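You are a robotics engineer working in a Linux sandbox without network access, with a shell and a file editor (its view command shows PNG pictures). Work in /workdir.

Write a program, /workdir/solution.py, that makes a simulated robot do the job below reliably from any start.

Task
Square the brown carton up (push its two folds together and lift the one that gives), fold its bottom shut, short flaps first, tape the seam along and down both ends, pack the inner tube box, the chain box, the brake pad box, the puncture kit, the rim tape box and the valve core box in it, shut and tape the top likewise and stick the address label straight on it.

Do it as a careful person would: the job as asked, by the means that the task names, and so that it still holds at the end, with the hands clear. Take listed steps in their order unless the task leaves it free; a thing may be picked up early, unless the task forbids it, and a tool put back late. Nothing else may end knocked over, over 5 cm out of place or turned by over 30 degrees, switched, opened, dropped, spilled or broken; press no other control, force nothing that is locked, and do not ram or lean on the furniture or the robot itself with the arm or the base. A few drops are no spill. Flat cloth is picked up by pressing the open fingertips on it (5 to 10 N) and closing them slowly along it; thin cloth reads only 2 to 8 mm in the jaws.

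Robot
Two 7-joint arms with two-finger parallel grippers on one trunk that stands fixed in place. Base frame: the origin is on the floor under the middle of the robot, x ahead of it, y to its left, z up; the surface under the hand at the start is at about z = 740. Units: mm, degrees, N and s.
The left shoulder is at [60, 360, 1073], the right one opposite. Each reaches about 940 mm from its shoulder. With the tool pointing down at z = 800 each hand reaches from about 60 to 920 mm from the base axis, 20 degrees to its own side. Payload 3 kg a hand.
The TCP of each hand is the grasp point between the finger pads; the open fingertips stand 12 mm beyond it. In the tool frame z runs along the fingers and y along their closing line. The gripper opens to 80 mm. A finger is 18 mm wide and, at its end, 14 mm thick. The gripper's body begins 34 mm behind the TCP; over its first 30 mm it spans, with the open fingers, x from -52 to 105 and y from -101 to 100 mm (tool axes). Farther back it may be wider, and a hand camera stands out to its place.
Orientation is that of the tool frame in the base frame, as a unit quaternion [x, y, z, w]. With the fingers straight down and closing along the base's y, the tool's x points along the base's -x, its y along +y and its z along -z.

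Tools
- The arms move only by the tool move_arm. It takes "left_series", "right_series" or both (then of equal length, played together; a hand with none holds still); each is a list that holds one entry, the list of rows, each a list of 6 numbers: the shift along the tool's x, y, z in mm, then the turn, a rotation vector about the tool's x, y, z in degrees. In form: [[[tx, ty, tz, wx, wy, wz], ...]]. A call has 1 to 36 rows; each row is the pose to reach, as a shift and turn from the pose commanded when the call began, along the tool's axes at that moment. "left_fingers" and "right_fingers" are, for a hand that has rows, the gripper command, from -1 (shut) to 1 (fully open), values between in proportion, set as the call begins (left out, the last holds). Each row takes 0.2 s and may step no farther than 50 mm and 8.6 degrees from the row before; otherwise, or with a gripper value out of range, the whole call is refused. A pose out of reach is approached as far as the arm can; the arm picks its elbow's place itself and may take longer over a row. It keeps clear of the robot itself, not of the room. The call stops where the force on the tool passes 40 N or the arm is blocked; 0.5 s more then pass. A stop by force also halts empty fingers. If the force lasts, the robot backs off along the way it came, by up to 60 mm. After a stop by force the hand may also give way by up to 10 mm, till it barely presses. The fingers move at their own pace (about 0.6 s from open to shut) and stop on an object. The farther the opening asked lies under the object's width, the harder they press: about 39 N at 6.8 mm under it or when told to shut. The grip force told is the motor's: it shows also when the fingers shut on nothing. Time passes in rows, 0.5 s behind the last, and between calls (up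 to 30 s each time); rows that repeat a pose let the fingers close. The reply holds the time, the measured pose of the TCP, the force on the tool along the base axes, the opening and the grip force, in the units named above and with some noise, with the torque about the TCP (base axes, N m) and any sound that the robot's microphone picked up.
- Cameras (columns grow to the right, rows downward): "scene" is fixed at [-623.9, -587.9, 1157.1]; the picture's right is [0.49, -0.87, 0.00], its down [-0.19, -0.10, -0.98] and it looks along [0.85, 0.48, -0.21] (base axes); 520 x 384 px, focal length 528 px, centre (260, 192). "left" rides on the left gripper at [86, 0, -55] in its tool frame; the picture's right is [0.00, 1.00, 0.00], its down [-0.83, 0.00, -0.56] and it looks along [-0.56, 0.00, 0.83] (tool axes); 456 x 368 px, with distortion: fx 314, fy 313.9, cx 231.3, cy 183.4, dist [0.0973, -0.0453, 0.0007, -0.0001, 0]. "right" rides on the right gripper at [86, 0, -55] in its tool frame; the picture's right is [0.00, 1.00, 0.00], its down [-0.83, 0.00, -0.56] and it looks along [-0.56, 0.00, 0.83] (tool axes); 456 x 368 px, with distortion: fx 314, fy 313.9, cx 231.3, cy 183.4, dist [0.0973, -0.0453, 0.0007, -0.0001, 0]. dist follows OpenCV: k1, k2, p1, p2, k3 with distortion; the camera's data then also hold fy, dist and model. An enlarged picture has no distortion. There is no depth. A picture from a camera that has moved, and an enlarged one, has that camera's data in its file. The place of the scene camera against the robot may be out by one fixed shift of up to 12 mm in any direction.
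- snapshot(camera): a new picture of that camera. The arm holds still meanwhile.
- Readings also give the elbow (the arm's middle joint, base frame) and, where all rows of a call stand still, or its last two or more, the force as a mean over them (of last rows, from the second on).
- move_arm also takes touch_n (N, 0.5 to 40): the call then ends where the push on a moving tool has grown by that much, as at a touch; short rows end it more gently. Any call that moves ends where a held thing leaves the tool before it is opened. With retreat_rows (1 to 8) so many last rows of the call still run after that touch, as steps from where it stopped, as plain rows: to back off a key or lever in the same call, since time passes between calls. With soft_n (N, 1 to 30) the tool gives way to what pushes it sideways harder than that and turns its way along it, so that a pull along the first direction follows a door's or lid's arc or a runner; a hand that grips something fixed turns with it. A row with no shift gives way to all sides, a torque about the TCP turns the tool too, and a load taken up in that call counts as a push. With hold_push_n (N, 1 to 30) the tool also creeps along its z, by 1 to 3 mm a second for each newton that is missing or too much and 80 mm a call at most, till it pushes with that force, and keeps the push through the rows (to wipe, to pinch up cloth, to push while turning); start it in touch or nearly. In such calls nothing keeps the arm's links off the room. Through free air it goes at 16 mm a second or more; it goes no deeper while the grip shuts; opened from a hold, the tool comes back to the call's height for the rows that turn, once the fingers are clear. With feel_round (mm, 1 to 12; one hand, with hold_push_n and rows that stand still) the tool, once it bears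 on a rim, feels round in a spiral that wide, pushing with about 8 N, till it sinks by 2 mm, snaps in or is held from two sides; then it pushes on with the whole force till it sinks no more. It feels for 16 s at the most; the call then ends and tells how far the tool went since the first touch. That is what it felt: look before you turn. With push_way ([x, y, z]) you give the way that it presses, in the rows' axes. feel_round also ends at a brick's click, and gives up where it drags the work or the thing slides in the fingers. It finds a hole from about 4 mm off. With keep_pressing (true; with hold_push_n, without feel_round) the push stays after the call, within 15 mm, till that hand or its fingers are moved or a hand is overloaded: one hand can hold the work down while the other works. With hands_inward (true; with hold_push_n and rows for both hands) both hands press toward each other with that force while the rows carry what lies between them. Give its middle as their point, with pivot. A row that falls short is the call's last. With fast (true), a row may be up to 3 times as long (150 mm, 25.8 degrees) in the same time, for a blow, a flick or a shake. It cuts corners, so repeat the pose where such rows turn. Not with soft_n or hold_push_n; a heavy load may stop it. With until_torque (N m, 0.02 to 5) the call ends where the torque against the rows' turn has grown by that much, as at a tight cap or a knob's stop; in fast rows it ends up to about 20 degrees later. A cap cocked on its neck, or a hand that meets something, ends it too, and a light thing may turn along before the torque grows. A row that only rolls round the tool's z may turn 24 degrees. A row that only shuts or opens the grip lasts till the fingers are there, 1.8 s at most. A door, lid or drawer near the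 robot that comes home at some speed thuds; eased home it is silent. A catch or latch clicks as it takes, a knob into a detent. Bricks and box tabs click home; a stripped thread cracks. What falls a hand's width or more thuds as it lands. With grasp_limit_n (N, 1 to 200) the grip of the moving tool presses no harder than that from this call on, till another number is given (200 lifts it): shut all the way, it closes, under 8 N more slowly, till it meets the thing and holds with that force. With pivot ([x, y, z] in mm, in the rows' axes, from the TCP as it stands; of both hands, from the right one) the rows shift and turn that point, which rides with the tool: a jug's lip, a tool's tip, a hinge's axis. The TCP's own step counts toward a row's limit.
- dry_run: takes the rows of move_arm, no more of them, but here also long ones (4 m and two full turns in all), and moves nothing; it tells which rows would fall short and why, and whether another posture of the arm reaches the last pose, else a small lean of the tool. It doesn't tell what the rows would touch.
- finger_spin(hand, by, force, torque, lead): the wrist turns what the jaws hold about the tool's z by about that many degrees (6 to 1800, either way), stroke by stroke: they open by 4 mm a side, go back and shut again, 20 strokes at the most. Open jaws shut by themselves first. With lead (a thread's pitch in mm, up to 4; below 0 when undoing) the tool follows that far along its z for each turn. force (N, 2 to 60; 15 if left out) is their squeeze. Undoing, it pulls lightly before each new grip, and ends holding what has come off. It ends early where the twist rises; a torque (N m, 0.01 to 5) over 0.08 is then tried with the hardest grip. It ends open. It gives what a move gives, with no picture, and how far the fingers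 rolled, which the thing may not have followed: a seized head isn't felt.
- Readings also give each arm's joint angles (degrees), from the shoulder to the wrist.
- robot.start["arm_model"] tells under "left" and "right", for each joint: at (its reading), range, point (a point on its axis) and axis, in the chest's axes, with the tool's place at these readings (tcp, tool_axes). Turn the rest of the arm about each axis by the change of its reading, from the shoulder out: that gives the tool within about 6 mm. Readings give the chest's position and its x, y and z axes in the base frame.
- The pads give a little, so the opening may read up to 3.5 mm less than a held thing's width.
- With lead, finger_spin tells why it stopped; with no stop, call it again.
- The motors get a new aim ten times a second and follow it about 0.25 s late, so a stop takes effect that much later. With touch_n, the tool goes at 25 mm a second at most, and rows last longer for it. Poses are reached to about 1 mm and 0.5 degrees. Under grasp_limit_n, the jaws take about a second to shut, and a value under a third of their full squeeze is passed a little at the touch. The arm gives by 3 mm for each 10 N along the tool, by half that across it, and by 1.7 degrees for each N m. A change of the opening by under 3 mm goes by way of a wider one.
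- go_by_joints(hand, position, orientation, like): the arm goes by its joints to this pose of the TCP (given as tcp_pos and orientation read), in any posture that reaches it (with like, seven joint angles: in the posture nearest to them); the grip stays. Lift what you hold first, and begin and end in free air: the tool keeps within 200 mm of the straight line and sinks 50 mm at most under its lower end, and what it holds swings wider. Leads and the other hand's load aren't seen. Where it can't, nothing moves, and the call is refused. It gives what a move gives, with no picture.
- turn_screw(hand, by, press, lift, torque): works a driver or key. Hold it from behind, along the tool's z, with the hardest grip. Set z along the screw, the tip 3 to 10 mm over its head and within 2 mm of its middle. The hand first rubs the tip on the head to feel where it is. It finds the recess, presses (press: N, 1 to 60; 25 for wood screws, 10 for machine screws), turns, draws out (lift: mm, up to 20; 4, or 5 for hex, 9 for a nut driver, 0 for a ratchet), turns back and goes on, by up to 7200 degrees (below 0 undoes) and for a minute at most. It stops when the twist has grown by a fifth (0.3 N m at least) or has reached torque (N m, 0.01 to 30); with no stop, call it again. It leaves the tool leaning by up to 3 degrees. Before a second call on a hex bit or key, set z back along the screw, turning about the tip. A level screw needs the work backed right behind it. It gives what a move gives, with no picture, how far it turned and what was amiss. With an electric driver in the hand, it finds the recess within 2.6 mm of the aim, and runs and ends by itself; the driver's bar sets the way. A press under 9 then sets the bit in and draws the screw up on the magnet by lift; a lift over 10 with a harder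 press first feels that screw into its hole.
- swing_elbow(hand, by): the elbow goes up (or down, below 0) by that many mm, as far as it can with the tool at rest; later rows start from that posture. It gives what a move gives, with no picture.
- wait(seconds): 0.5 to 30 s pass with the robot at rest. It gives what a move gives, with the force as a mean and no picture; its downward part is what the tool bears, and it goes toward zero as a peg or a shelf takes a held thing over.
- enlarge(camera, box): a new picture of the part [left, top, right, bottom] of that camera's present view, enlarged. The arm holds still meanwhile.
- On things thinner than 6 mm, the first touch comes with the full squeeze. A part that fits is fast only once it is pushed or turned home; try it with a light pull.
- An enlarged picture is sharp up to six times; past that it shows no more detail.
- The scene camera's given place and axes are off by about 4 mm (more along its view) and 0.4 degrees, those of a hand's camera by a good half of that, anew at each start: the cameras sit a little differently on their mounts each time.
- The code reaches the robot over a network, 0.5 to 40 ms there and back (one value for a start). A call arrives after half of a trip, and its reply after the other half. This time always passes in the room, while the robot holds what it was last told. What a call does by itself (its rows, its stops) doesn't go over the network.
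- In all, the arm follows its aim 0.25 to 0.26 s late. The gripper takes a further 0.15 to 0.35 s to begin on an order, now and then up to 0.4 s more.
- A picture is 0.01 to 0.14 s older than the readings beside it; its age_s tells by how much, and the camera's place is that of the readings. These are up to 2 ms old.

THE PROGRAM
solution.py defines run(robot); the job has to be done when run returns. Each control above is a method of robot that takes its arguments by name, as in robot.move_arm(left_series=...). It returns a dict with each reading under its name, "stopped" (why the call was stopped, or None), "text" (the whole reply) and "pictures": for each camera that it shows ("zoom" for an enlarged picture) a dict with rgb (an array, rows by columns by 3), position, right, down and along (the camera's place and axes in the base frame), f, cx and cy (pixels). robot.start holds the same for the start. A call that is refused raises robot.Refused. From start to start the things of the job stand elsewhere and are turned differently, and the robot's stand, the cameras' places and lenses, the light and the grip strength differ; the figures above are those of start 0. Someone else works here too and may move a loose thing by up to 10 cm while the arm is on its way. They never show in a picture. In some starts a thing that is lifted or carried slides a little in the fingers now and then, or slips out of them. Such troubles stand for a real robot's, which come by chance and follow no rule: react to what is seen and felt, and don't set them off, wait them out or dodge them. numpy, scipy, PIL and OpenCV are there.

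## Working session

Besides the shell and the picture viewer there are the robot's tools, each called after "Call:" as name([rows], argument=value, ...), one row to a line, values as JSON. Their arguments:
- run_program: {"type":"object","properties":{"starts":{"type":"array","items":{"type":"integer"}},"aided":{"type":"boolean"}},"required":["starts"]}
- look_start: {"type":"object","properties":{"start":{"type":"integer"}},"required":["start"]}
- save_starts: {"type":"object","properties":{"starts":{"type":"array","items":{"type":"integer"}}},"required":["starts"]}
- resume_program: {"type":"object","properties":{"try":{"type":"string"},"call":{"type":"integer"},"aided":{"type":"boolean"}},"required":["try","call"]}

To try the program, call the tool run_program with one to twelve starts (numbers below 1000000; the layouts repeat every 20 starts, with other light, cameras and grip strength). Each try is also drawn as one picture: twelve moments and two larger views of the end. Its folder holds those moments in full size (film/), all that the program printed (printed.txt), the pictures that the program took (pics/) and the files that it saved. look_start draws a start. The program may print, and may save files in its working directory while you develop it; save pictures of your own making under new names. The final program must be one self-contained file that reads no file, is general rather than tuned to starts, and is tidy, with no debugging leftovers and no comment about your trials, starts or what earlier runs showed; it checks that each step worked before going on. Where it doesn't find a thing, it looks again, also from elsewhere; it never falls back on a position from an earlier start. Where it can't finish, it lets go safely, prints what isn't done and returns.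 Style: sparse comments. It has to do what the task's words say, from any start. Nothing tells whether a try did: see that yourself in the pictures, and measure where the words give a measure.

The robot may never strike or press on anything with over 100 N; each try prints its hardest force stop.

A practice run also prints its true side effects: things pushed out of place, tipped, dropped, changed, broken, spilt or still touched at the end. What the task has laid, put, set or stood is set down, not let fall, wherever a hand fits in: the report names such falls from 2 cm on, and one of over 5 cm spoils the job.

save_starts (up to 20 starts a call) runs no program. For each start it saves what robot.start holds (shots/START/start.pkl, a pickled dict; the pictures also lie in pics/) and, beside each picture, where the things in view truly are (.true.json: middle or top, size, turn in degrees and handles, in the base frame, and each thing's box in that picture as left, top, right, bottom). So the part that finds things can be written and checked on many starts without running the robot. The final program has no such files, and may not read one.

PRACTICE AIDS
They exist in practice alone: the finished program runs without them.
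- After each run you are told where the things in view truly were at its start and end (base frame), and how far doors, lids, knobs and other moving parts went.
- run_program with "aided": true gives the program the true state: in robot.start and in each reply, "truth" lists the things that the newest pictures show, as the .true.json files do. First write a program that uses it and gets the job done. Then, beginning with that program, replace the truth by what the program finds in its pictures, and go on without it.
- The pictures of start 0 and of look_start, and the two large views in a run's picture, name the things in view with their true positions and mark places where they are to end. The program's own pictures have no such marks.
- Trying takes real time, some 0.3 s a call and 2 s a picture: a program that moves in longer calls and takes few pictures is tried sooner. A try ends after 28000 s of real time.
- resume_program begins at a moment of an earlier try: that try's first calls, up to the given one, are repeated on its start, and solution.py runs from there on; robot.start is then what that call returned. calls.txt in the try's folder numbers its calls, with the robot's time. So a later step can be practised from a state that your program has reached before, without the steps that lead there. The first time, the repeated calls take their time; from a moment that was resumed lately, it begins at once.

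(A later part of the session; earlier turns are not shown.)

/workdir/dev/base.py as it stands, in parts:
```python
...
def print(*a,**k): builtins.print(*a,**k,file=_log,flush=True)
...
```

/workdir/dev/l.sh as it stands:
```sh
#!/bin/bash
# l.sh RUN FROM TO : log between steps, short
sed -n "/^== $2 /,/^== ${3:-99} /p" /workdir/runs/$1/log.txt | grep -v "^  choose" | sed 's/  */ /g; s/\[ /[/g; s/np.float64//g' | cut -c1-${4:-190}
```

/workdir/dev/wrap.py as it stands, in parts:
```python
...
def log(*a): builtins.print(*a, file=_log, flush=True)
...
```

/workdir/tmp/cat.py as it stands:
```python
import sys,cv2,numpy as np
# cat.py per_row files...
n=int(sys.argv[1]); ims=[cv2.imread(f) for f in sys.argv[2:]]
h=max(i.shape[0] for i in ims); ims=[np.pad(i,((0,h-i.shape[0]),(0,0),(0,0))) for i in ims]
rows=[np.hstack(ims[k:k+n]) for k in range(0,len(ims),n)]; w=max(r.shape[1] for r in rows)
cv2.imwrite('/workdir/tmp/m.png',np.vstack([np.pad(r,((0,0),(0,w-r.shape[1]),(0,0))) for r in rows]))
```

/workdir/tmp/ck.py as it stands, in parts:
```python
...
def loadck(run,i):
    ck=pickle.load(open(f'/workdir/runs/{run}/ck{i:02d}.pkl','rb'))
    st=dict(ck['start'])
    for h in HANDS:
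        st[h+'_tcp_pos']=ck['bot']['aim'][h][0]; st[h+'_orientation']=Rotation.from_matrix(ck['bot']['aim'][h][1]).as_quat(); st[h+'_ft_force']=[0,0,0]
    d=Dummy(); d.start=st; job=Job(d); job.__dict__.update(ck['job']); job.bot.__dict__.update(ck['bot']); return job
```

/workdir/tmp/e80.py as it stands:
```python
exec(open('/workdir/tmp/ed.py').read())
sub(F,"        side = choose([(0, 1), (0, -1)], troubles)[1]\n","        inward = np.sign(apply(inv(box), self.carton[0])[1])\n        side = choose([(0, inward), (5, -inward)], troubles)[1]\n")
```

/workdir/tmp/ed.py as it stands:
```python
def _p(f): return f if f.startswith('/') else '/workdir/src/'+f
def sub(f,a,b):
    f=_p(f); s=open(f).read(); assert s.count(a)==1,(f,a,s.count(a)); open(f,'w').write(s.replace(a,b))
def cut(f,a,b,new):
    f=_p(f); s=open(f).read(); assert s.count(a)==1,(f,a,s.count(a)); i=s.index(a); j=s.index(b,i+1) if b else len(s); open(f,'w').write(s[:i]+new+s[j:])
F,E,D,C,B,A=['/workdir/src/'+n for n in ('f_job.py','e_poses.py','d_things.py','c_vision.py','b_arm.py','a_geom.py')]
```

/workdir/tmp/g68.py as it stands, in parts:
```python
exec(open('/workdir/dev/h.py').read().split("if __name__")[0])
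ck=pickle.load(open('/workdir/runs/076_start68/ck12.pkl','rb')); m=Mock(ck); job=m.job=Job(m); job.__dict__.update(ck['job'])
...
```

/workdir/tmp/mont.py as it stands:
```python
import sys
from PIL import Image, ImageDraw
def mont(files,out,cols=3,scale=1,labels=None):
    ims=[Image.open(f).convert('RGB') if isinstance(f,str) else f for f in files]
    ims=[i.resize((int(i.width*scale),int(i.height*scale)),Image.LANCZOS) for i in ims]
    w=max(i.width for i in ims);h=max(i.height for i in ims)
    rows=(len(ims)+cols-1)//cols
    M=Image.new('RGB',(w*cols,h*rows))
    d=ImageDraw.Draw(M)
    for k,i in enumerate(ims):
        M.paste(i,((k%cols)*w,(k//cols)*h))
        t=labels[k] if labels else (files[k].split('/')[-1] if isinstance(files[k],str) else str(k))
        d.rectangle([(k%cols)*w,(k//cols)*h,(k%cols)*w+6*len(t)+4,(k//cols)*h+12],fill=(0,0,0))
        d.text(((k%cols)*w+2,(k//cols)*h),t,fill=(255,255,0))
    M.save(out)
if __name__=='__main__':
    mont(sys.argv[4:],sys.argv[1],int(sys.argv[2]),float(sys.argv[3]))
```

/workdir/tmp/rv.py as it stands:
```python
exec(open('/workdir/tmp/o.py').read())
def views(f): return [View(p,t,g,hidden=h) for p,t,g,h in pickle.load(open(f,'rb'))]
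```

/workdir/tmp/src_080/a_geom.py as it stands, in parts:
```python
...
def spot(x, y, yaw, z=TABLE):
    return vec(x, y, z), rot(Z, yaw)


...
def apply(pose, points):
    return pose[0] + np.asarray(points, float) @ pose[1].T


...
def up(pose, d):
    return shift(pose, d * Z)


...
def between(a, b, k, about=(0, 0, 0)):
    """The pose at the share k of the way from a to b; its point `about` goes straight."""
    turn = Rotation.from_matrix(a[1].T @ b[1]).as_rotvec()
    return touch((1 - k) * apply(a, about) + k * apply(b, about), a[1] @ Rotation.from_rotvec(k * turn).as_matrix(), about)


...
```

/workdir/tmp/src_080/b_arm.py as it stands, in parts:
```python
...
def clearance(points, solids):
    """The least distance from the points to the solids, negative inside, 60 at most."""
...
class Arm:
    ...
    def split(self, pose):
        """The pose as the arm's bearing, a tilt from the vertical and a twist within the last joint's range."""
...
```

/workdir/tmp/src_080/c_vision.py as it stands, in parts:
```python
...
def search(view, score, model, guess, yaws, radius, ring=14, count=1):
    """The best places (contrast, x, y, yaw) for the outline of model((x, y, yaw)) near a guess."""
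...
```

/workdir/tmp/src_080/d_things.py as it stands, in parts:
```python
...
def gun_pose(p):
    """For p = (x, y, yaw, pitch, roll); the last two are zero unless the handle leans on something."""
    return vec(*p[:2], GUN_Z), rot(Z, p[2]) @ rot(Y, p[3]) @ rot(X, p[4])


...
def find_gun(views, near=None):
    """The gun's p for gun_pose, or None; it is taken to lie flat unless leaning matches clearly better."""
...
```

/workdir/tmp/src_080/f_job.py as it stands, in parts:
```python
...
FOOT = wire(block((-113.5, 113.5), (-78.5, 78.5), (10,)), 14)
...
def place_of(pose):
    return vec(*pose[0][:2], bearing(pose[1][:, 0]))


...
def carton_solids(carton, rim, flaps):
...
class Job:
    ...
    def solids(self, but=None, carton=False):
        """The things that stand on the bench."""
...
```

View /workdir/tmp/m.png

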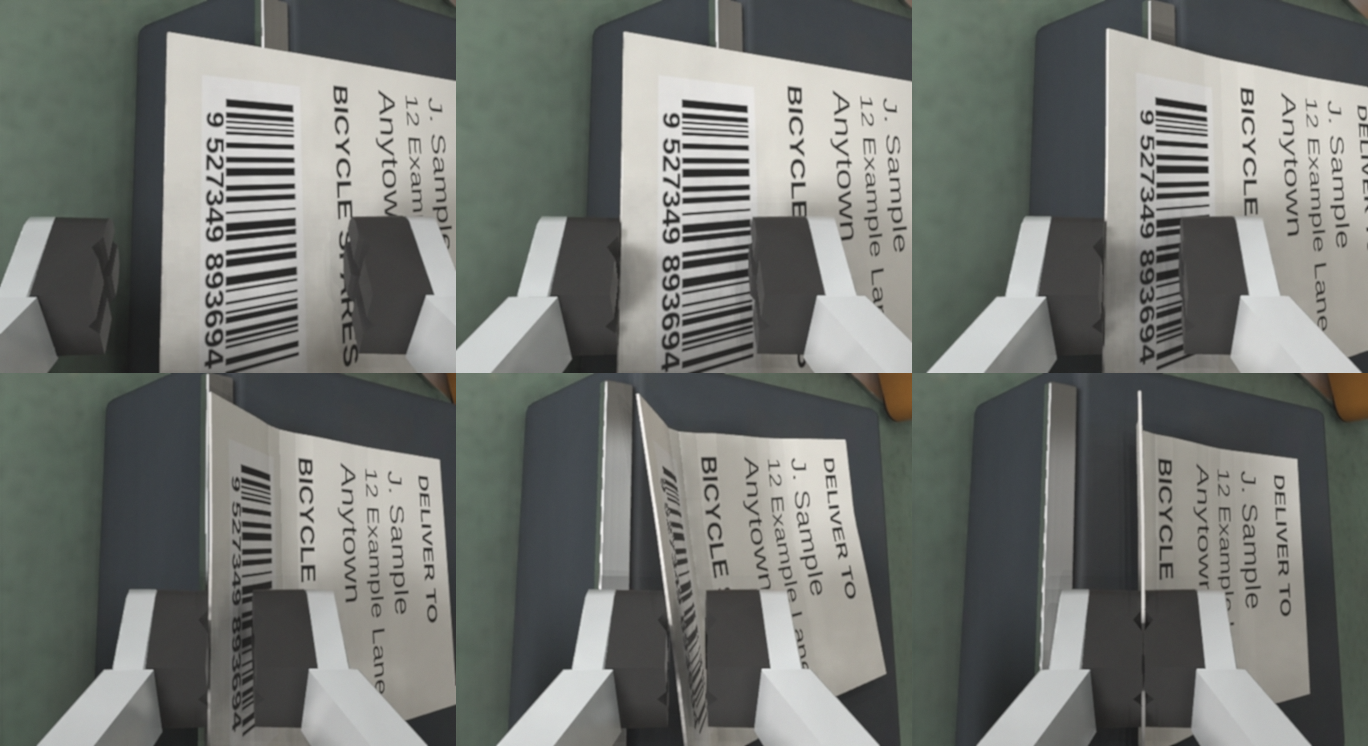

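```bash
cd /workdir; cat tmp/ck.py; cat dev/h.py | head -80; dev/l.sh 080_start72 7 99 210 | head -24
```

```text
exec(open('/workdir/tmp/rv.py').read())
class Dummy: pass
def loadck(run,i):
    ck=pickle.load(open(f'/workdir/runs/{run}/ck{i:02d}.pkl','rb'))
    st=dict(ck['start'])
    for h in HANDS:
        st[h+'_tcp_pos']=ck['bot']['aim'][h][0]; st[h+'_orientation']=Rotation.from_matrix(ck['bot']['aim'][h][1]).as_quat(); st[h+'_ft_force']=[0,0,0]
    d=Dummy(); d.start=st; job=Job(d); job.__dict__.update(ck['job']); job.bot.__dict__.update(ck['bot']); return job
"""Offline harness: runs the job from each layout's survey state against a tracking-IK mock and reports margins."""
import warnings; warnings.simplefilter('ignore')
import sys,os,glob,pickle,json,time
os.environ['OPENBLAS_NUM_THREADS']='1'
import numpy as np
SRC=os.environ.get('SRC','/workdir/src')
exec(compile(''.join(open(f).read() for f in sorted(glob.glob(SRC+'/[a-y]_*.py'))),'all.py','exec'))
np.set_printoptions(precision=1,suppress=True,linewidth=220)
CK={0:'061_start0',1:'067_start21',2:'058_start2',3:'064_start3',4:'067_start24',5:'067_start25',6:'067_start26',7:'064_start7',8:'067_start28',9:'061_start9',10:'064_start10',11:'064_start11',12:'067_start32',13:'067_start33',14:'067_start34',15:'068_start35',16:'068_start36',17:'068_start37',18:'068_start38',19:'068_start39'}
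def fk1(arm,q):
    R,t,P,A=np.eye(3),np.zeros(3),[],[]
    for point,axis,a in zip(arm.points,arm.axes,q-arm.at):
        P.append(R@point+t); A.append(R@axis); R=R@rot(axis,a); t=P[-1]-R@point
    return R@arm.tool[0]+t,R@arm.tool[1],np.array(P),np.array(A)
LAM=float(os.environ.get('LAM',1e-3)); SC=float(os.environ.get('SC',1000))
def rv(R):
    a=np.arccos(np.clip((np.trace(R)-1)/2,-1,1)); v=vec(R[2,1]-R[1,2],R[0,2]-R[2,0],R[1,0]-R[0,1])
    return v*(0.5 if a<1e-6 else a/(2*np.sin(a)))
def track1(arm,q,pose):
    for k in range(25):
        p,R,P,A=fk1(arm,q); e=np.r_[(pose[0]-p)/SC,rv(pose[1]@R.T)]
        if np.linalg.norm(e[:3])*SC<0.4 and np.linalg.norm(e[3:])<0.003: return q,0,P
        J=np.vstack([np.cross(A,p-P).T/SC,A.T])
        for _ in range(2):
            d=np.degrees(J.T@np.linalg.solve(J@J.T+LAM*np.eye(6),e)); d*=min(1,5/np.abs(d).max())
            hit=(q+d<arm.low)|(q+d>arm.high)
            if not hit.any(): break
            J[:,hit]=0
        q=np.clip(q+d,arm.low,arm.high)
    return q,max(np.linalg.norm(e[:3])*SC,np.degrees(np.linalg.norm(e[3:]))*3),P
def segd(a,b,c,d):
    u=np.linspace(a,b,12); v=np.linspace(c,d,12); return np.linalg.norm(u[:,None]-v,axis=2).min()
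def hand_solids(pose,gap):
    return [solid(pose,(-26,26),(-101,101),(-98,-34)),solid(pose,(-52,-30),(-22,22),(-78,-38)),solid(pose,(30,105),(-15,15),(-85,-55)),solid(pose,(0,0),(0,0),(-250,-105),50),solid(pose,(-9,9),(-gap/2-14,gap/2+14),(-34,12))]
GUNP=np.vstack([disc(0,0,13,(-28,0,28)),disc(-105,57,52,(-28,0,28)),wire(block((-294,-60),(19,41),(-13,13)),20)])
class Mock:
    class Refused(Exception): pass
    def __init__(s,ck):
        s.st=dict(ck['start']); s.arm={h:Arm(s.st,h) for h in HANDS}; s.cmd={h:camera_pose(vec(*xy,TABLE),-X,14,495) for h,xy in zip(HANDS,SURVEY[0])}; s.q={h:s.arm[h].solve([s.cmd[h]])[0][0] for h in HANDS}
        s.g={h:80 for h in HANDS}; s.rows=[]; s.calls=0; s.job=None; s.step=''; s.notes=[]; s.gos=[]; s.P={h:fk1(s.arm[h],s.q[h])[2] for h in HANDS}; s.start=s.rep()
    def frames(s):
        fr=sys._getframe(); o=[]
        while fr: o.append(fr); fr=fr.f_back
        return o
    def rep(s):
        s.calls+=1; r=dict(s.st,stopped=None,text='heard: rip')
        for h in HANDS:
            r[h+'_tcp_pos']=list(s.cmd[h][0]); r[h+'_orientation']=list(Rotation.from_matrix(s.cmd[h][1]).as_quat()); r[h+'_finger_gap']=s.g[h]; r[h+'_joint angles']=list(s.q[h]); r[h+'_torque']=[0,0,0]; r[h+'_ft_force']=[0,0,0]; r[h+'_grasp_force']=30
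        d=unit(s.cmd['left'][0]-s.cmd['right'][0])
        for fr in s.frames():
            n=fr.f_code.co_name
            if n in('clamp','square','bear') and not any(f.f_code.co_name in('settle','travel','go') for f in s.frames()): r['left_ft_force']=list(14*d); r['right_ft_force']=list(-12*d)
            if n=='drag': r['left_ft_force']=r['right_ft_force']=[0,0,6]; break
            if n=='go' and 'x' in fr.f_locals and 'tilt' in fr.f_locals:
                ro=fr.f_locals['self']; p=ro.at; t=ro.tilt; a=vec(sin(t),-cos(t)); b=vec(cos(t),sin(t)); C=0.33*np.outer(a,a)+1.5*np.outer(b,b); F=np.zeros(2)
                for _ in range(100):
                    q=p+C@F; best=None
                    for hx,top in ((113.5,-0.5),(108,3.5)):
                        dd=q-vec(np.clip(q[0],-hx,hx),min(q[1],top)); L=np.linalg.norm(dd)
                        if best is None or L<best[0]: best=L,dd/max(L,1e-6)
                    L,nn=best; f=max(0,np.linalg.norm(F)+0.3*(12-L)); F=0.7*F+0.3*f*nn
                if np.linalg.norm(F)>0.5: F=F-1.0*vec(-nn[1],nn[0])
                F3=ro.carton[1]@vec(F[0],0,F[1]); hand=s.cmd['right']; gun=mul(hand,inv(ro.grip))
                r['right_torque']=list((np.cross(gun[0]-hand[0],F3)-np.cross(gun[1]@GUN_MIDDLE,GUN_WEIGHT))/1000); r['right_ft_force']=list(F3-GUN_WEIGHT)
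                if t<43 and p[0]<-110: r['text']='heard: snap'
        return r
    def where(s):
        return '/'.join(f.f_code.co_name for f in s.frames()[::-1] if f.f_code.co_filename=='all.py' and f.f_code.co_name not in('move','<lambda>','attempt','seek','<listcomp>'))
    def note(s,moving,where):
        job=s.job; m={'step':s.step,'where':where,'call':s.calls,'q':{h:s.q[h].copy() for h in HANDS},'pose':dict(s.cmd),'moving':moving}
        pts={h:hand_points(s.cmd[h],s.g[h]) for h in HANDS}
        m['hh']=clearance(pts['left'],hand_solids(s.cmd['right'],s.g['right']))
        seg={h:[(s.P[h][3],s.P[h][5]),(s.P[h][5],apply(s.cmd[h],-110*Z))] for h in HANDS}
        m['aa']=min(segd(*a,*b) for a in seg['left'] for b in seg['right'])
        but=next((f.f_locals.get('what') or f.f_locals.get('name') for f in s.frames() if f.f_code.co_name in('pack',)),None)
        if any(k in where for k in('tape','gun')): but='tape gun'
        sol=job.solids(but,carton=False)
        if 'label' in where: sol=[x for x in sol if x[1][2]!=37.5]
        m['room']={h:clearance(pts[h],sol) for h in moving}
        if 'pack' in where and 'left' in moving and 'put' not in where: m['flap']=clearance(pts['left'],job.solids(but,carton=True)[-5:])
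== 7 turn it upright (call 226, 363s)
 plan [578. -110. 102.] cost 1.1 0.3s
 227 move 367s l [686 -13 1034] F[0. -0.5 -0.1] g80 [20, 44, 12, 58, 4, 87, -122] r [437 -151 1034] F[0.2 -0.4 0.7] g80 [27, -24, 3, 154, 1, 35, -1] 
 228 move 368s l [685 -14 909] F[-0.1 0.1 1.1] g80 r [436 -152 908] F[-0.5 -0.3 0.1] g80 
 229 move 370s l [670 -20 908] F[6.6 3.5 0.1] g80 r [453 -144 908] F[-6.5 -4. 0.8] g80 
 230 move 371s l [671 -20 908] F[10.7 5.8 -0.8] g80 r [454 -144 908] F[-11.2 -5. 1.6] g80 
 231 move 375s l [551 12 976] F[-1.1 7.1 0. ] g80 [28, 12, 6, 122, 16, 37, -57] r [605 -232 976] F[0.6 -6.7 -0.2] g80 [28, 10, -19, 122, 23, 52, -108] 
 232 move 376s l [554 12 921] F[0.4 8.7 7.4] g80 r [605 -233 917] F[2.9 -6.2 1.1] g80 
 233 move 377s l [555 13 918] F[3.3 10. 16.8] g80 r [605 -232 909] F[1.4 -6.2 0.4] g80 
 234 move 379s l [550 33 916] F[3.1 1.4 12.9] g80 r [609 -252 909] F[-0.3 -0.5 -0.4] g80 
 235 move 381s l [582 54 1139] F[-0.1 -1.5 0.2] g80 r [577 -276 1142] F[-0.7 -0.4 1.5] g80 
 237 find_carton None C[496.0, -122.0, 913.0] y-73.0 t111 bbf=90 bw=89.4 fbf=90.3 lbf=90 lw=90.6 rbf=90 rw=90.6 1.1s
 238 move 383s l [662 66 1185] F[0.7 -0.2 -0.2] g80 r [496 -287 1184] F[0.5 -0.8 0.1] g80 
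 240 find_carton None C[496.0, -122.0, 913.0] y-73.0 t111 bbf=90 bw=89.4 fbf=90.3 lbf=90 lw=90.6 rbf=90 rw=90.6 1.1s
 241 move 386s l [511 72 1183] F[-0.1 0.4 1.3] g80 r [645 -290 1184] F[-0.2 -0.4 -0.2] g80 
 242 go_b 388s r [645 -292 1185] F[0.5 -0.3 -0.8] g80 [6, 5, 0, 95, 2, 80, -104] 
 244 find_carton None C[496.0, -122.0, 913.0] y-73.0 t111 bbf=90 bw=89.4 fbf=90.3 lbf=90 lw=90.6 rbf=90 rw=90.6 1.2s
PRINT turn it upright: the carton is not to be seen
 245 move 390s r [644 -294 1205] F[0.6 -0.6 -0.9] g80 
 246 move 390s l [511 72 1203] F[0.6 -0.2 0.1] g80 
 247 move 392s l [577 55 1145] F[0.4 0.3 0.7] g80 r [579 -275 1145] F[-0.3 0.8 0.8] g80 
 249 find_carton None C[496.0, -122.0, 913.0] y-73.0 t111 bbf=90 bw=89.4 fbf=90.3 lbf=90 lw=90.6 rbf=90 rw=90.6 1.1s
 250 move 394s l [660 68 1183] F[0.3 0.6 1.1] g80 r [496 -285 1183] F[-0.6 -0.1 0.7] g80 
 252 find_carton None C[496.0, -122.0, 913.0] y-73.0 t111 bbf=90 bw=89.4 fbf=90.3 lbf=90 lw=90.6 rbf=90 rw=90.6 1.1s
```

```bash
cd /workdir; ls runs/080_start72/*.png | tr '\n' ' ' | sed 's/runs.080_start72.//g'; python3 tmp/cat.py 1 runs/080_start72/v226_carton.png runs/080_start72/v237_carton.png runs/080_start72/end_scene.png; python3 - <<'EOF'
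exec(open('/workdir/tmp/ck.py').read())
j=loadck('080_start72',7); print(j.gun,j.label,j.leaflet,j.edge,place_of(j.carton),j.flaps,j.goods)
goal=spot(578,-110,102)
way = [between(j.carton, goal, k) for k in np.linspace(0, 1, 8)]
for s in j.solids(): print(s[0][0],[round(clearance(apply(p,FOOT),[s])) for p in way],[round(clearance(apply(up(p,58),FOOT),[s])) for p in way])
EOF
```

```text
end_left.png end_right.png end_scene.png film.png v010_flat.png v013_flat.png v024_flat.png v028_hover.png v041_tube.png v056_carton.png v063_carton.png v075_carton.png v083_carton.png v089_gun.png v091_gun.png v118_carton.png v132_carton.png v138_gun.png v140_gun.png v215_ends.png v220_carton.png v223_ends.png v226_carton.png v237_carton.png v240_carton.png v244_carton.png v249_carton.png v252_carton.png v255_carton.png v260_carton.png v263_carton.png v266_carton.png v271_carton.png v274_carton.png v277_carton.png v282_carton.png v285_carton.png v288_carton.png v293_carton.png v296_carton.png v299_carton.png [ 570.9 -338.5   -1.9    0.     0. ] [ 454.6 -462.8   12.6] [698.2 -54.8  -0.8] 246.8 [561.9 -81.8  28.9] [91.  90.  85.9 83.9] {'inner tube box': array([335.9, 234.1,  -1. , 115. ,  50. ,  42. ]), 'brake pad box': array([598.5,  82.1,  59.5,  78. ,  36. ,  30. ]), 'puncture kit': array([480.3, 350.1,  44.7,  75. ,  40. ,  22. ]), 'rim tape box': array([458.8, 237. , 165.8,  50. ,  50. ,  24. ]), 'chain box': array([335.6, 346.2,  37.4,  95. ,  55. ,  28. ]), 'valve core box': array([652.6, 256.2,  71.1,  50. ,  34. ,  24. ])}
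[335.9 234.1 761. ] [60, 60, 60, 60, 60, 60, 60, 60] [60, 60, 60, 60, 60, 60, 60, 60]
[598.5  82.1 755. ] [12, 2, 0, 15, 24, 29, 31, 30] [40, 38, 38, 41, 45, 48, 49, 48]
[480.3 350.1 751. ] [60, 60, 60, 60, 60, 60, 60, 60] [60, 60, 60, 60, 60, 60, 60, 60]
[458.8 237.  752. ] [60, 60, 60, 60, 60, 60, 60, 60] [60, 60, 60, 60, 60, 60, 60, 60]
[335.6 346.2 754. ] [60, 60, 60, 60, 60, 60, 60, 60] [60, 60, 60, 60, 60, 60, 60, 60]
[652.6 256.2 752. ] [60, 60, 60, 60, 60, 60, 60, 60] [60, 60, 60, 60, 60, 60, 60, 60]
[ 468.3 -459.7  777.5] [60, 60, 60, 60, 60, 60, 60, 60] [60, 60, 60, 60, 60, 60, 60, 60]
[ 343.1 -300.8  761.5] [60, 60, 60, 60, 60, 60, 60, 60] [60, 60, 60, 60, 60, 60, 60, 60]
[ 543.1 -333.6  769. ] [60, 60, 60, 60, 60, 60, 60, 60] [60, 60, 60, 60, 60, 60, 60, 60]
[ 455.  -289.6  742. ] [56, 45, 52, 60, 60, 54, 40, 27] [60, 60, 60, 60, 60, 60, 60, 60]
[ 467.9 -278.   769. ] [27, 31, 42, 44, 38, 24, 13, 17] [29, 32, 43, 45, 39, 26, 16, 20]
[876.  -57.3 814.7] [5, 3, 5, 10, 19, 32, 40, 20] [39, 37, 39, 44, 53, 60, 60, 54]
```

View /workdir/tmp/m.png

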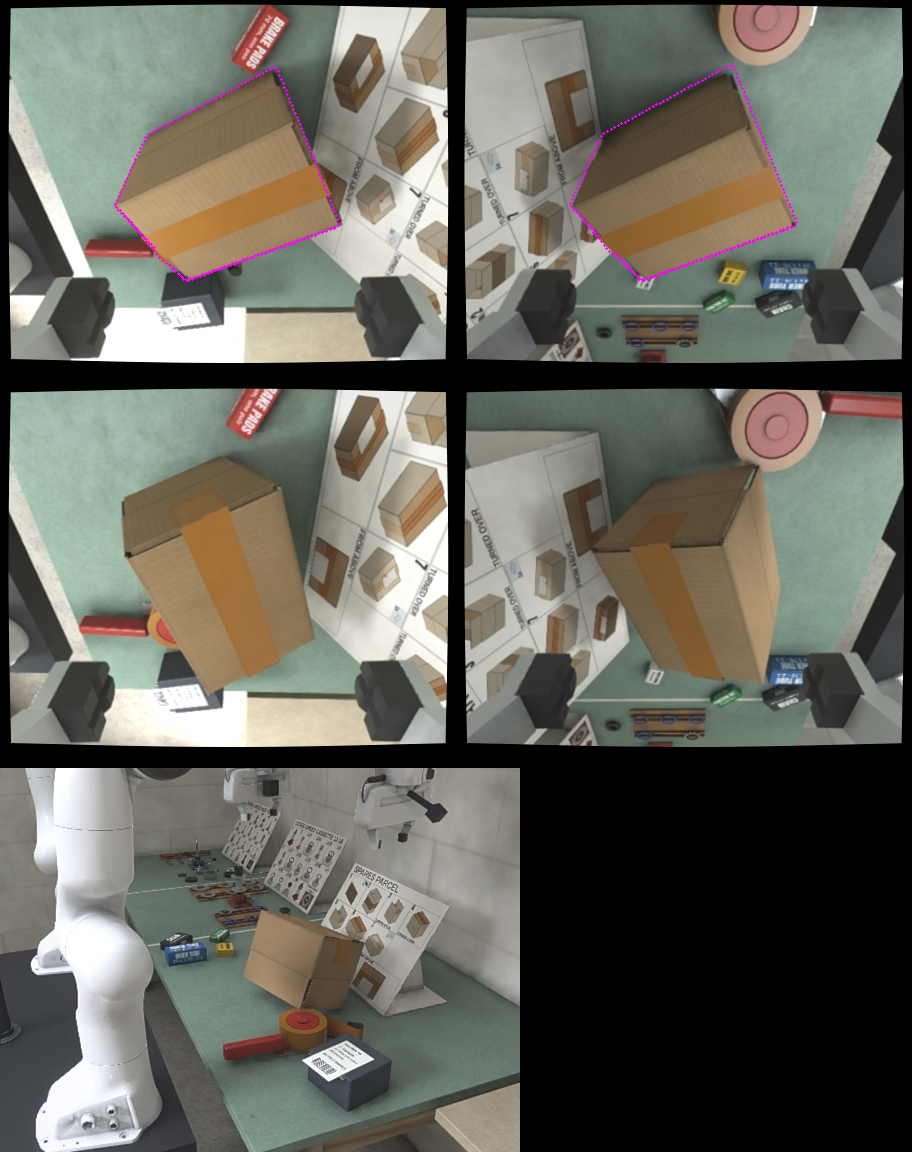

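```bash
cd /workdir; grep find_gun runs/080_start72/log.txt | cut -c1-120; python3 - <<'EOF'
import glob,re,numpy as np
exec(open('/workdir/tmp/ck.py').read())
for f in sorted(glob.glob('/workdir/runs/0[78]*/log.txt')):
    L=[l for l in open(f) if 'find_gun' in l and 'None' not in l]
    P=[np.array(re.search(r'\[([^\]]*)\]',l).group(1).split(),float) for l in L]
    if len(P)>3 and len(P[0])==5:
        r=[apply(gun_pose(p),(-105,57,0))[:2] for p in P]
        print(f.split('/')[-2],[tuple(np.round(x-r[2]).astype(int).tolist()) for x in r[4::2]], 'survey',np.round(r[0]-r[2]))
vs=views('/workdir/runs/080_start72/v226_carton.pkl')
j=loadck('080_start72',7)
p=find_gun(vs,j.gun); print(p, j.gun)
EOF
```

```text
  10 find_gun  [ 576.1 -338.    -1.     0.     0. ] err [1.9 0.4] 0.0 0.5s
  89 find_gun  [ 572.2 -339.1   -1.6    0.     0. ] err [-1.5  0.8] -0.6 0.2s
  91 find_gun  [ 572.2 -338.8   -1.5    0.     0. ] err [-1.5  1. ] -0.5 0.2s
  138 find_gun  [ 570.6 -338.7   -2.     0.     0. ] err [-0.6  1.2] -1.0 0.2s
  140 find_gun  [ 570.9 -338.5   -1.9    0.     0. ] err [-0.4  1.2] -0.9 0.2s
075_start65 [(-52, 9), (-52, 10), (-44, 37), (-41, 36), (-54, -7), (-55, -8), (-41, 34), (-41, 34)] survey [-1. -1.]
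076_start61 [(0, -2)] survey [2. 1.]
076_start63 [(1, 0)] survey [ 1. -1.]
076_start66 [(2, 0)] survey [2. 2.]
076_start67 [(-21, -21), (-20, -21), (-21, -21), (-21, -21), (-20, -21), (-21, -21), (-20, -21), (-20, -21)] survey [ 1. -1.]
076_start69 [(6, -5)] survey [ 7. 20.]
076_start71 [(6, -8)] survey [-0.  0.]
076_start84 [(4, 4)] survey [-0. -5.]
076_start85 [(5, -9)] survey [-0.  0.]
080_start67 [(0, -5)] survey [ 1. -1.]
080_start68 [(1, -1)] survey [3. 1.]
080_start72 [(-1, 1)] survey [ 3. -0.]
080_start73 [(-2, -3)] survey [4. 1.]
080_start74 [(2, -2)] survey [2. 1.]
080_start75 [(1, -3)] survey [ 1. -1.]
080_start77 [(2, -2)] survey [ 1. -1.]
080_start78 [(0, -2)] survey [ 0. -1.]
080_start79 [(7, 0)] survey [-2. -2.]
080_start80 [(-2, -3)] survey [4. 0.]
[ 570.5 -336.7   -3.4    3.4  -13.5] [ 570.9 -338.5   -1.9    0.     0. ]
```

```bash
cd /workdir; sed -n 80,200p dev/h.py | cut -c1-260
```

```text
        if 'pack' in where and 'left' in moving and 'put' not in where: m['flap']=clearance(pts['left'],job.solids(but,carton=True)[-5:])
        if 'right' in job.held and 'right' in moving and 'put/' not in where+'/' and 'take_gun' not in where:
            gp=apply(mul(s.cmd['right'],inv(GUN_GRIP)),GUNP); m['gun']=clearance(gp,sol+hand_solids(s.cmd['left'],s.g['left'])+([] if where.endswith('/go') else carton_solids(job.carton,job.rim,[90]*4)))
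            m['gunz']=gp[:,2].min()-TABLE
        s.rows.append(m)
    def rows_of(s,h,ser): return [mul(s.cmd[h],(vec(*r[:3]),Rotation.from_rotvec(r[3:],degrees=True).as_matrix())) for r in ser[0]]
    def follow(s,h,q,a,b):
        n=int(max(np.linalg.norm(b[0]-a[0])/30,angle(a[1].T@b[1])/5))+1
        for k in range(n): q,err,P=track1(s.arm[h],q,between(a,b,(k+1)/n))
        return q,err,P
    def move_arm(s,left_series=None,right_series=None,left_fingers=None,right_fingers=None,**k):
        json.dumps([left_series,right_series,left_fingers,right_fingers,k]); where=s.where()
        ways={h:s.rows_of(h,ser) for h,ser in zip(HANDS,(left_series,right_series)) if ser}
        for ser in (left_series,right_series):
            if ser:
                r=np.array([[0]*6]+ser[0]); assert 2<=len(r)<=37 and np.linalg.norm(np.diff(r[:,:3],axis=0),axis=1).max()<=50
                Rs=Rotation.from_rotvec(r[:,3:],degrees=True); assert np.degrees((Rs[:-1].inv()*Rs[1:]).magnitude()).max()<=8.6
        for h,f in zip(HANDS,(left_fingers,right_fingers)):
            if f is not None:
                s.g[h]=40*(f+1)
                for fr in s.frames():
                    if fr.f_code.co_name=='grip' and s.g[h]<1: s.g[h]=fr.f_locals['width']
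        n=len(next(iter(ways.values())))
        if 'put' in where and 'touch_n' in k: n-=2
        for i in range(n):
            short=False
            for h,w in ways.items():
                s.q[h],err,s.P[h]=s.follow(h,s.q[h],s.cmd[h],w[i]); s.cmd[h]=w[i]
                if err>4: short=True; s.notes.append('SHORT %s %s %s q%s'%(where,h,w[i][0],np.round(s.q[h]).astype(int))); s.cmd[h]=fk1(s.arm[h],s.q[h])[:2]
            s.note(list(ways),where)
            if short: break
        if os.environ.get('V'): print('  ',s.calls,where,*['%s %s %s'%(h[0],np.round(s.cmd[h][0]).astype(int),np.round(s.q[h]).astype(int).tolist()) for h in ways])
        return s.rep()
    def dry_run(s,left_series=None,right_series=None,**k):
        text=''
        for h,ser in zip(HANDS,(left_series,right_series)):
            if not ser: continue
            assert len(ser[0])<=36
            q,a=s.q[h],s.cmd[h]
            for b in s.rows_of(h,ser):
                q,err,_=s.follow(h,q,a,b); a=b
                if err>4: text+=f'{h} hand would fall short\n'; s.notes.append('dry %s %s'%(s.where(),h)); break
        return {'text':text or 'every row is in reach','stopped':None}
    def go_by_joints(s,hand,position,orientation,like=None):
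        pose=vec(*position),Rotation.from_quat(orientation).as_matrix(); q=vec(*like)
        q,err,P=s.follow(hand,q,fk1(s.arm[hand],q)[:2],pose)
        if err>4: s.notes.append('REFUSED %s'%s.where()); raise s.Refused('no posture')
        s.gos.append('%s%s%s'%(s.step,hand[0],'p'*('prepare' in s.where()))); s.q[hand],s.cmd[hand],s.P[hand]=q,pose,P; s.note([hand],s.where())
        if os.environ.get('V'): print('  ',s.calls,'GO',s.where(),hand,np.round(q).astype(int).tolist())
        return s.rep()
    def wait(s,seconds): return s.rep()
def load(lay):
    ck=pickle.load(open('/workdir/runs/%s/ck01.pkl'%CK[lay],'rb')) if os.path.exists('/workdir/runs/%s/ck01.pkl'%CK[lay]) else None
    m=Mock(ck); job=m.job=Job(m); job.__dict__.update({k:v for k,v in ck['job'].items() if k in('flat','gun','label','leaflet','edge','goods')})
    for n,p in job.goods.items():
        if len(p)==3: job.goods[n]=vec(*p,*GOODS[n][0])
    job.bot.look=lambda h:Dummy()
    G=globals(); job.gun=vec(*job.gun[:3],0,0); gun0=job.gun.copy()
    G.update(find_flat=lambda *a:place_of(job.flat),find_gun=lambda *a:gun0.copy(),find_label=lambda v,near=None,z=815:vec(*near),find_box=lambda v,n,free,near,*a:near.copy(),
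      find_tube=lambda v,near:vec(*near,0),find_carton=lambda v,rim,near,flaps:vec(*near,0,*flaps),fit=lambda s,p,*a:(p,1),tape_contrast=lambda *a:0.5,handle_edge=lambda *a:vec(50,0,-9))
    job.scan(); m.rows=[]
    return m,job
class Dummy: card=None
def play(lay,last=99):
    m,job=load(lay); m.flat0=job.flat; plans=[]; pd=job.plan_drag
    def pd2(): t0=time.time(); r=pd(); plans.append('drag%s:%.0f(%.0fs)'%(np.round(place_of(r[-1])-place_of(job.flat)).astype(int),cost[0],time.time()-t0)); return r
    job.plan_drag=pd2; plan=Job.best_place; ch=choose; cost=[0]
    def ch2(*a): r=ch(*a); cost[0]=r[0]; return r
    globals()['choose']=ch2
    def plan2(*a,**k):
        t0=time.time(); r=plan(job,*a,**k); plans.append('%s%s:%.0f'%(m.step,str(np.round(place_of(r)).astype(int).tolist()).replace(' ',''),cost[0])+'(%.0fs)'%(time.time()-t0)*(time.time()-t0>6)); return r
    job.best_place=plan2
    for i,(name,step) in enumerate(job.steps()):
        if not 1<=i<=last: continue
        m.step=i
        try: step()
        except Failed as e: m.notes.append('FAILED %d %s'%(i,e)); break
    globals()['choose']=ch
    return m,job,plans
def report(lay,last=99):
    t0=time.time(); m,job,plans=play(lay,last); out=['L%d flat%s edge %.0f %s rows %d %.0fs'%(lay,np.round(place_of(m.flat0)).astype(int),job.edge,' '.join(plans),len(m.rows),time.time()-t0)]
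    W={}
    def worst(key,r,v):
        k=(r['step'],key); w=r['where'].split('/'); w=w[0][:6]+'/'+w[-1][:6] if len(w)>1 else w[0][:9]
        if k not in W or v<W[k][0]: W[k]=v,w
    for r in m.rows:
        for h in r['moving']:
            q=r['q'][h]; a=m.arm[h]; c=h[0]
            if q[5]<3: worst(c+'q6',r,q[5])
            if q[3]<38: worst(c+'q4',r,q[3])
            sp=np.minimum(q-a.low,a.high-q)
            if sp.min()<7 and sp.argmin()!=5: worst(c+'lim%d'%(sp.argmin()+1),r,sp.min())
            if r['room'][h]<4: worst(c+'room',r,r['room'][h])
        if r['hh']<6: worst('hh',r,r['hh'])
        if r.get('gun',99)<10: worst('gun',r,r['gun'])
        if r['aa']<150: worst('aa',r,r['aa'])
        if r.get('flap',99)<8: worst('flap',r,r['flap'])
    out.append('    '+'; '.join('%s %s %.0f %s'%(k[0],k[1],v[0],v[1]) for k,v in W.items())+' GO '+' '.join(g[:-1] for g in m.gos if g[-1]=='p'))
    out+=['    '+n for n in m.notes]
    return '\n'.join(out)
if __name__=='__main__':
    o=dict(a.split('=') for a in sys.argv[1:] if '=' in a); lays=[int(a) for a in sys.argv[1:] if '=' not in a] or range(20)
    if len(lays)==1: print(report(lays[0],int(o.get('last',99)))); sys.exit()
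    import multiprocessing as mp
    with mp.Pool(2) as pool:
        for r in pool.imap(functools.partial(report,last=int(o.get('last',99))),lays): print(r,flush=True)
```

```bash
cd /workdir; python3 - <<'EOF'
exec(open('/workdir/tmp/ed.py').read())
sub('/workdir/dev/h.py',"carton_solids(job.carton,job.rim,[90]*4)","carton_solids(job.carton,job.rim,job.flaps)")
sub('/workdir/dev/h.py',"if r.get('gun',99)<10","if r.get('gun',99)<18")
EOF
time python3 dev/h.py last=6 2>&1 | grep -v '^L' | grep -o "[0-9]* gun -\?[0-9]* [a-z_/]*" | tr '\n' ';'
```

```text
6 gun 15 tape/put_gu;6 gun 14 tape/lay_ta;6 gun 17 tape/lay_ta;6 gun 13 tape/put_gu;6 gun 7 tape/lay_ta;6 gun 18 tape/lay_ta;6 gun 11 tape/put_gu;
real	1m13.743s
user	2m21.748s
sys	0m0.685s
```

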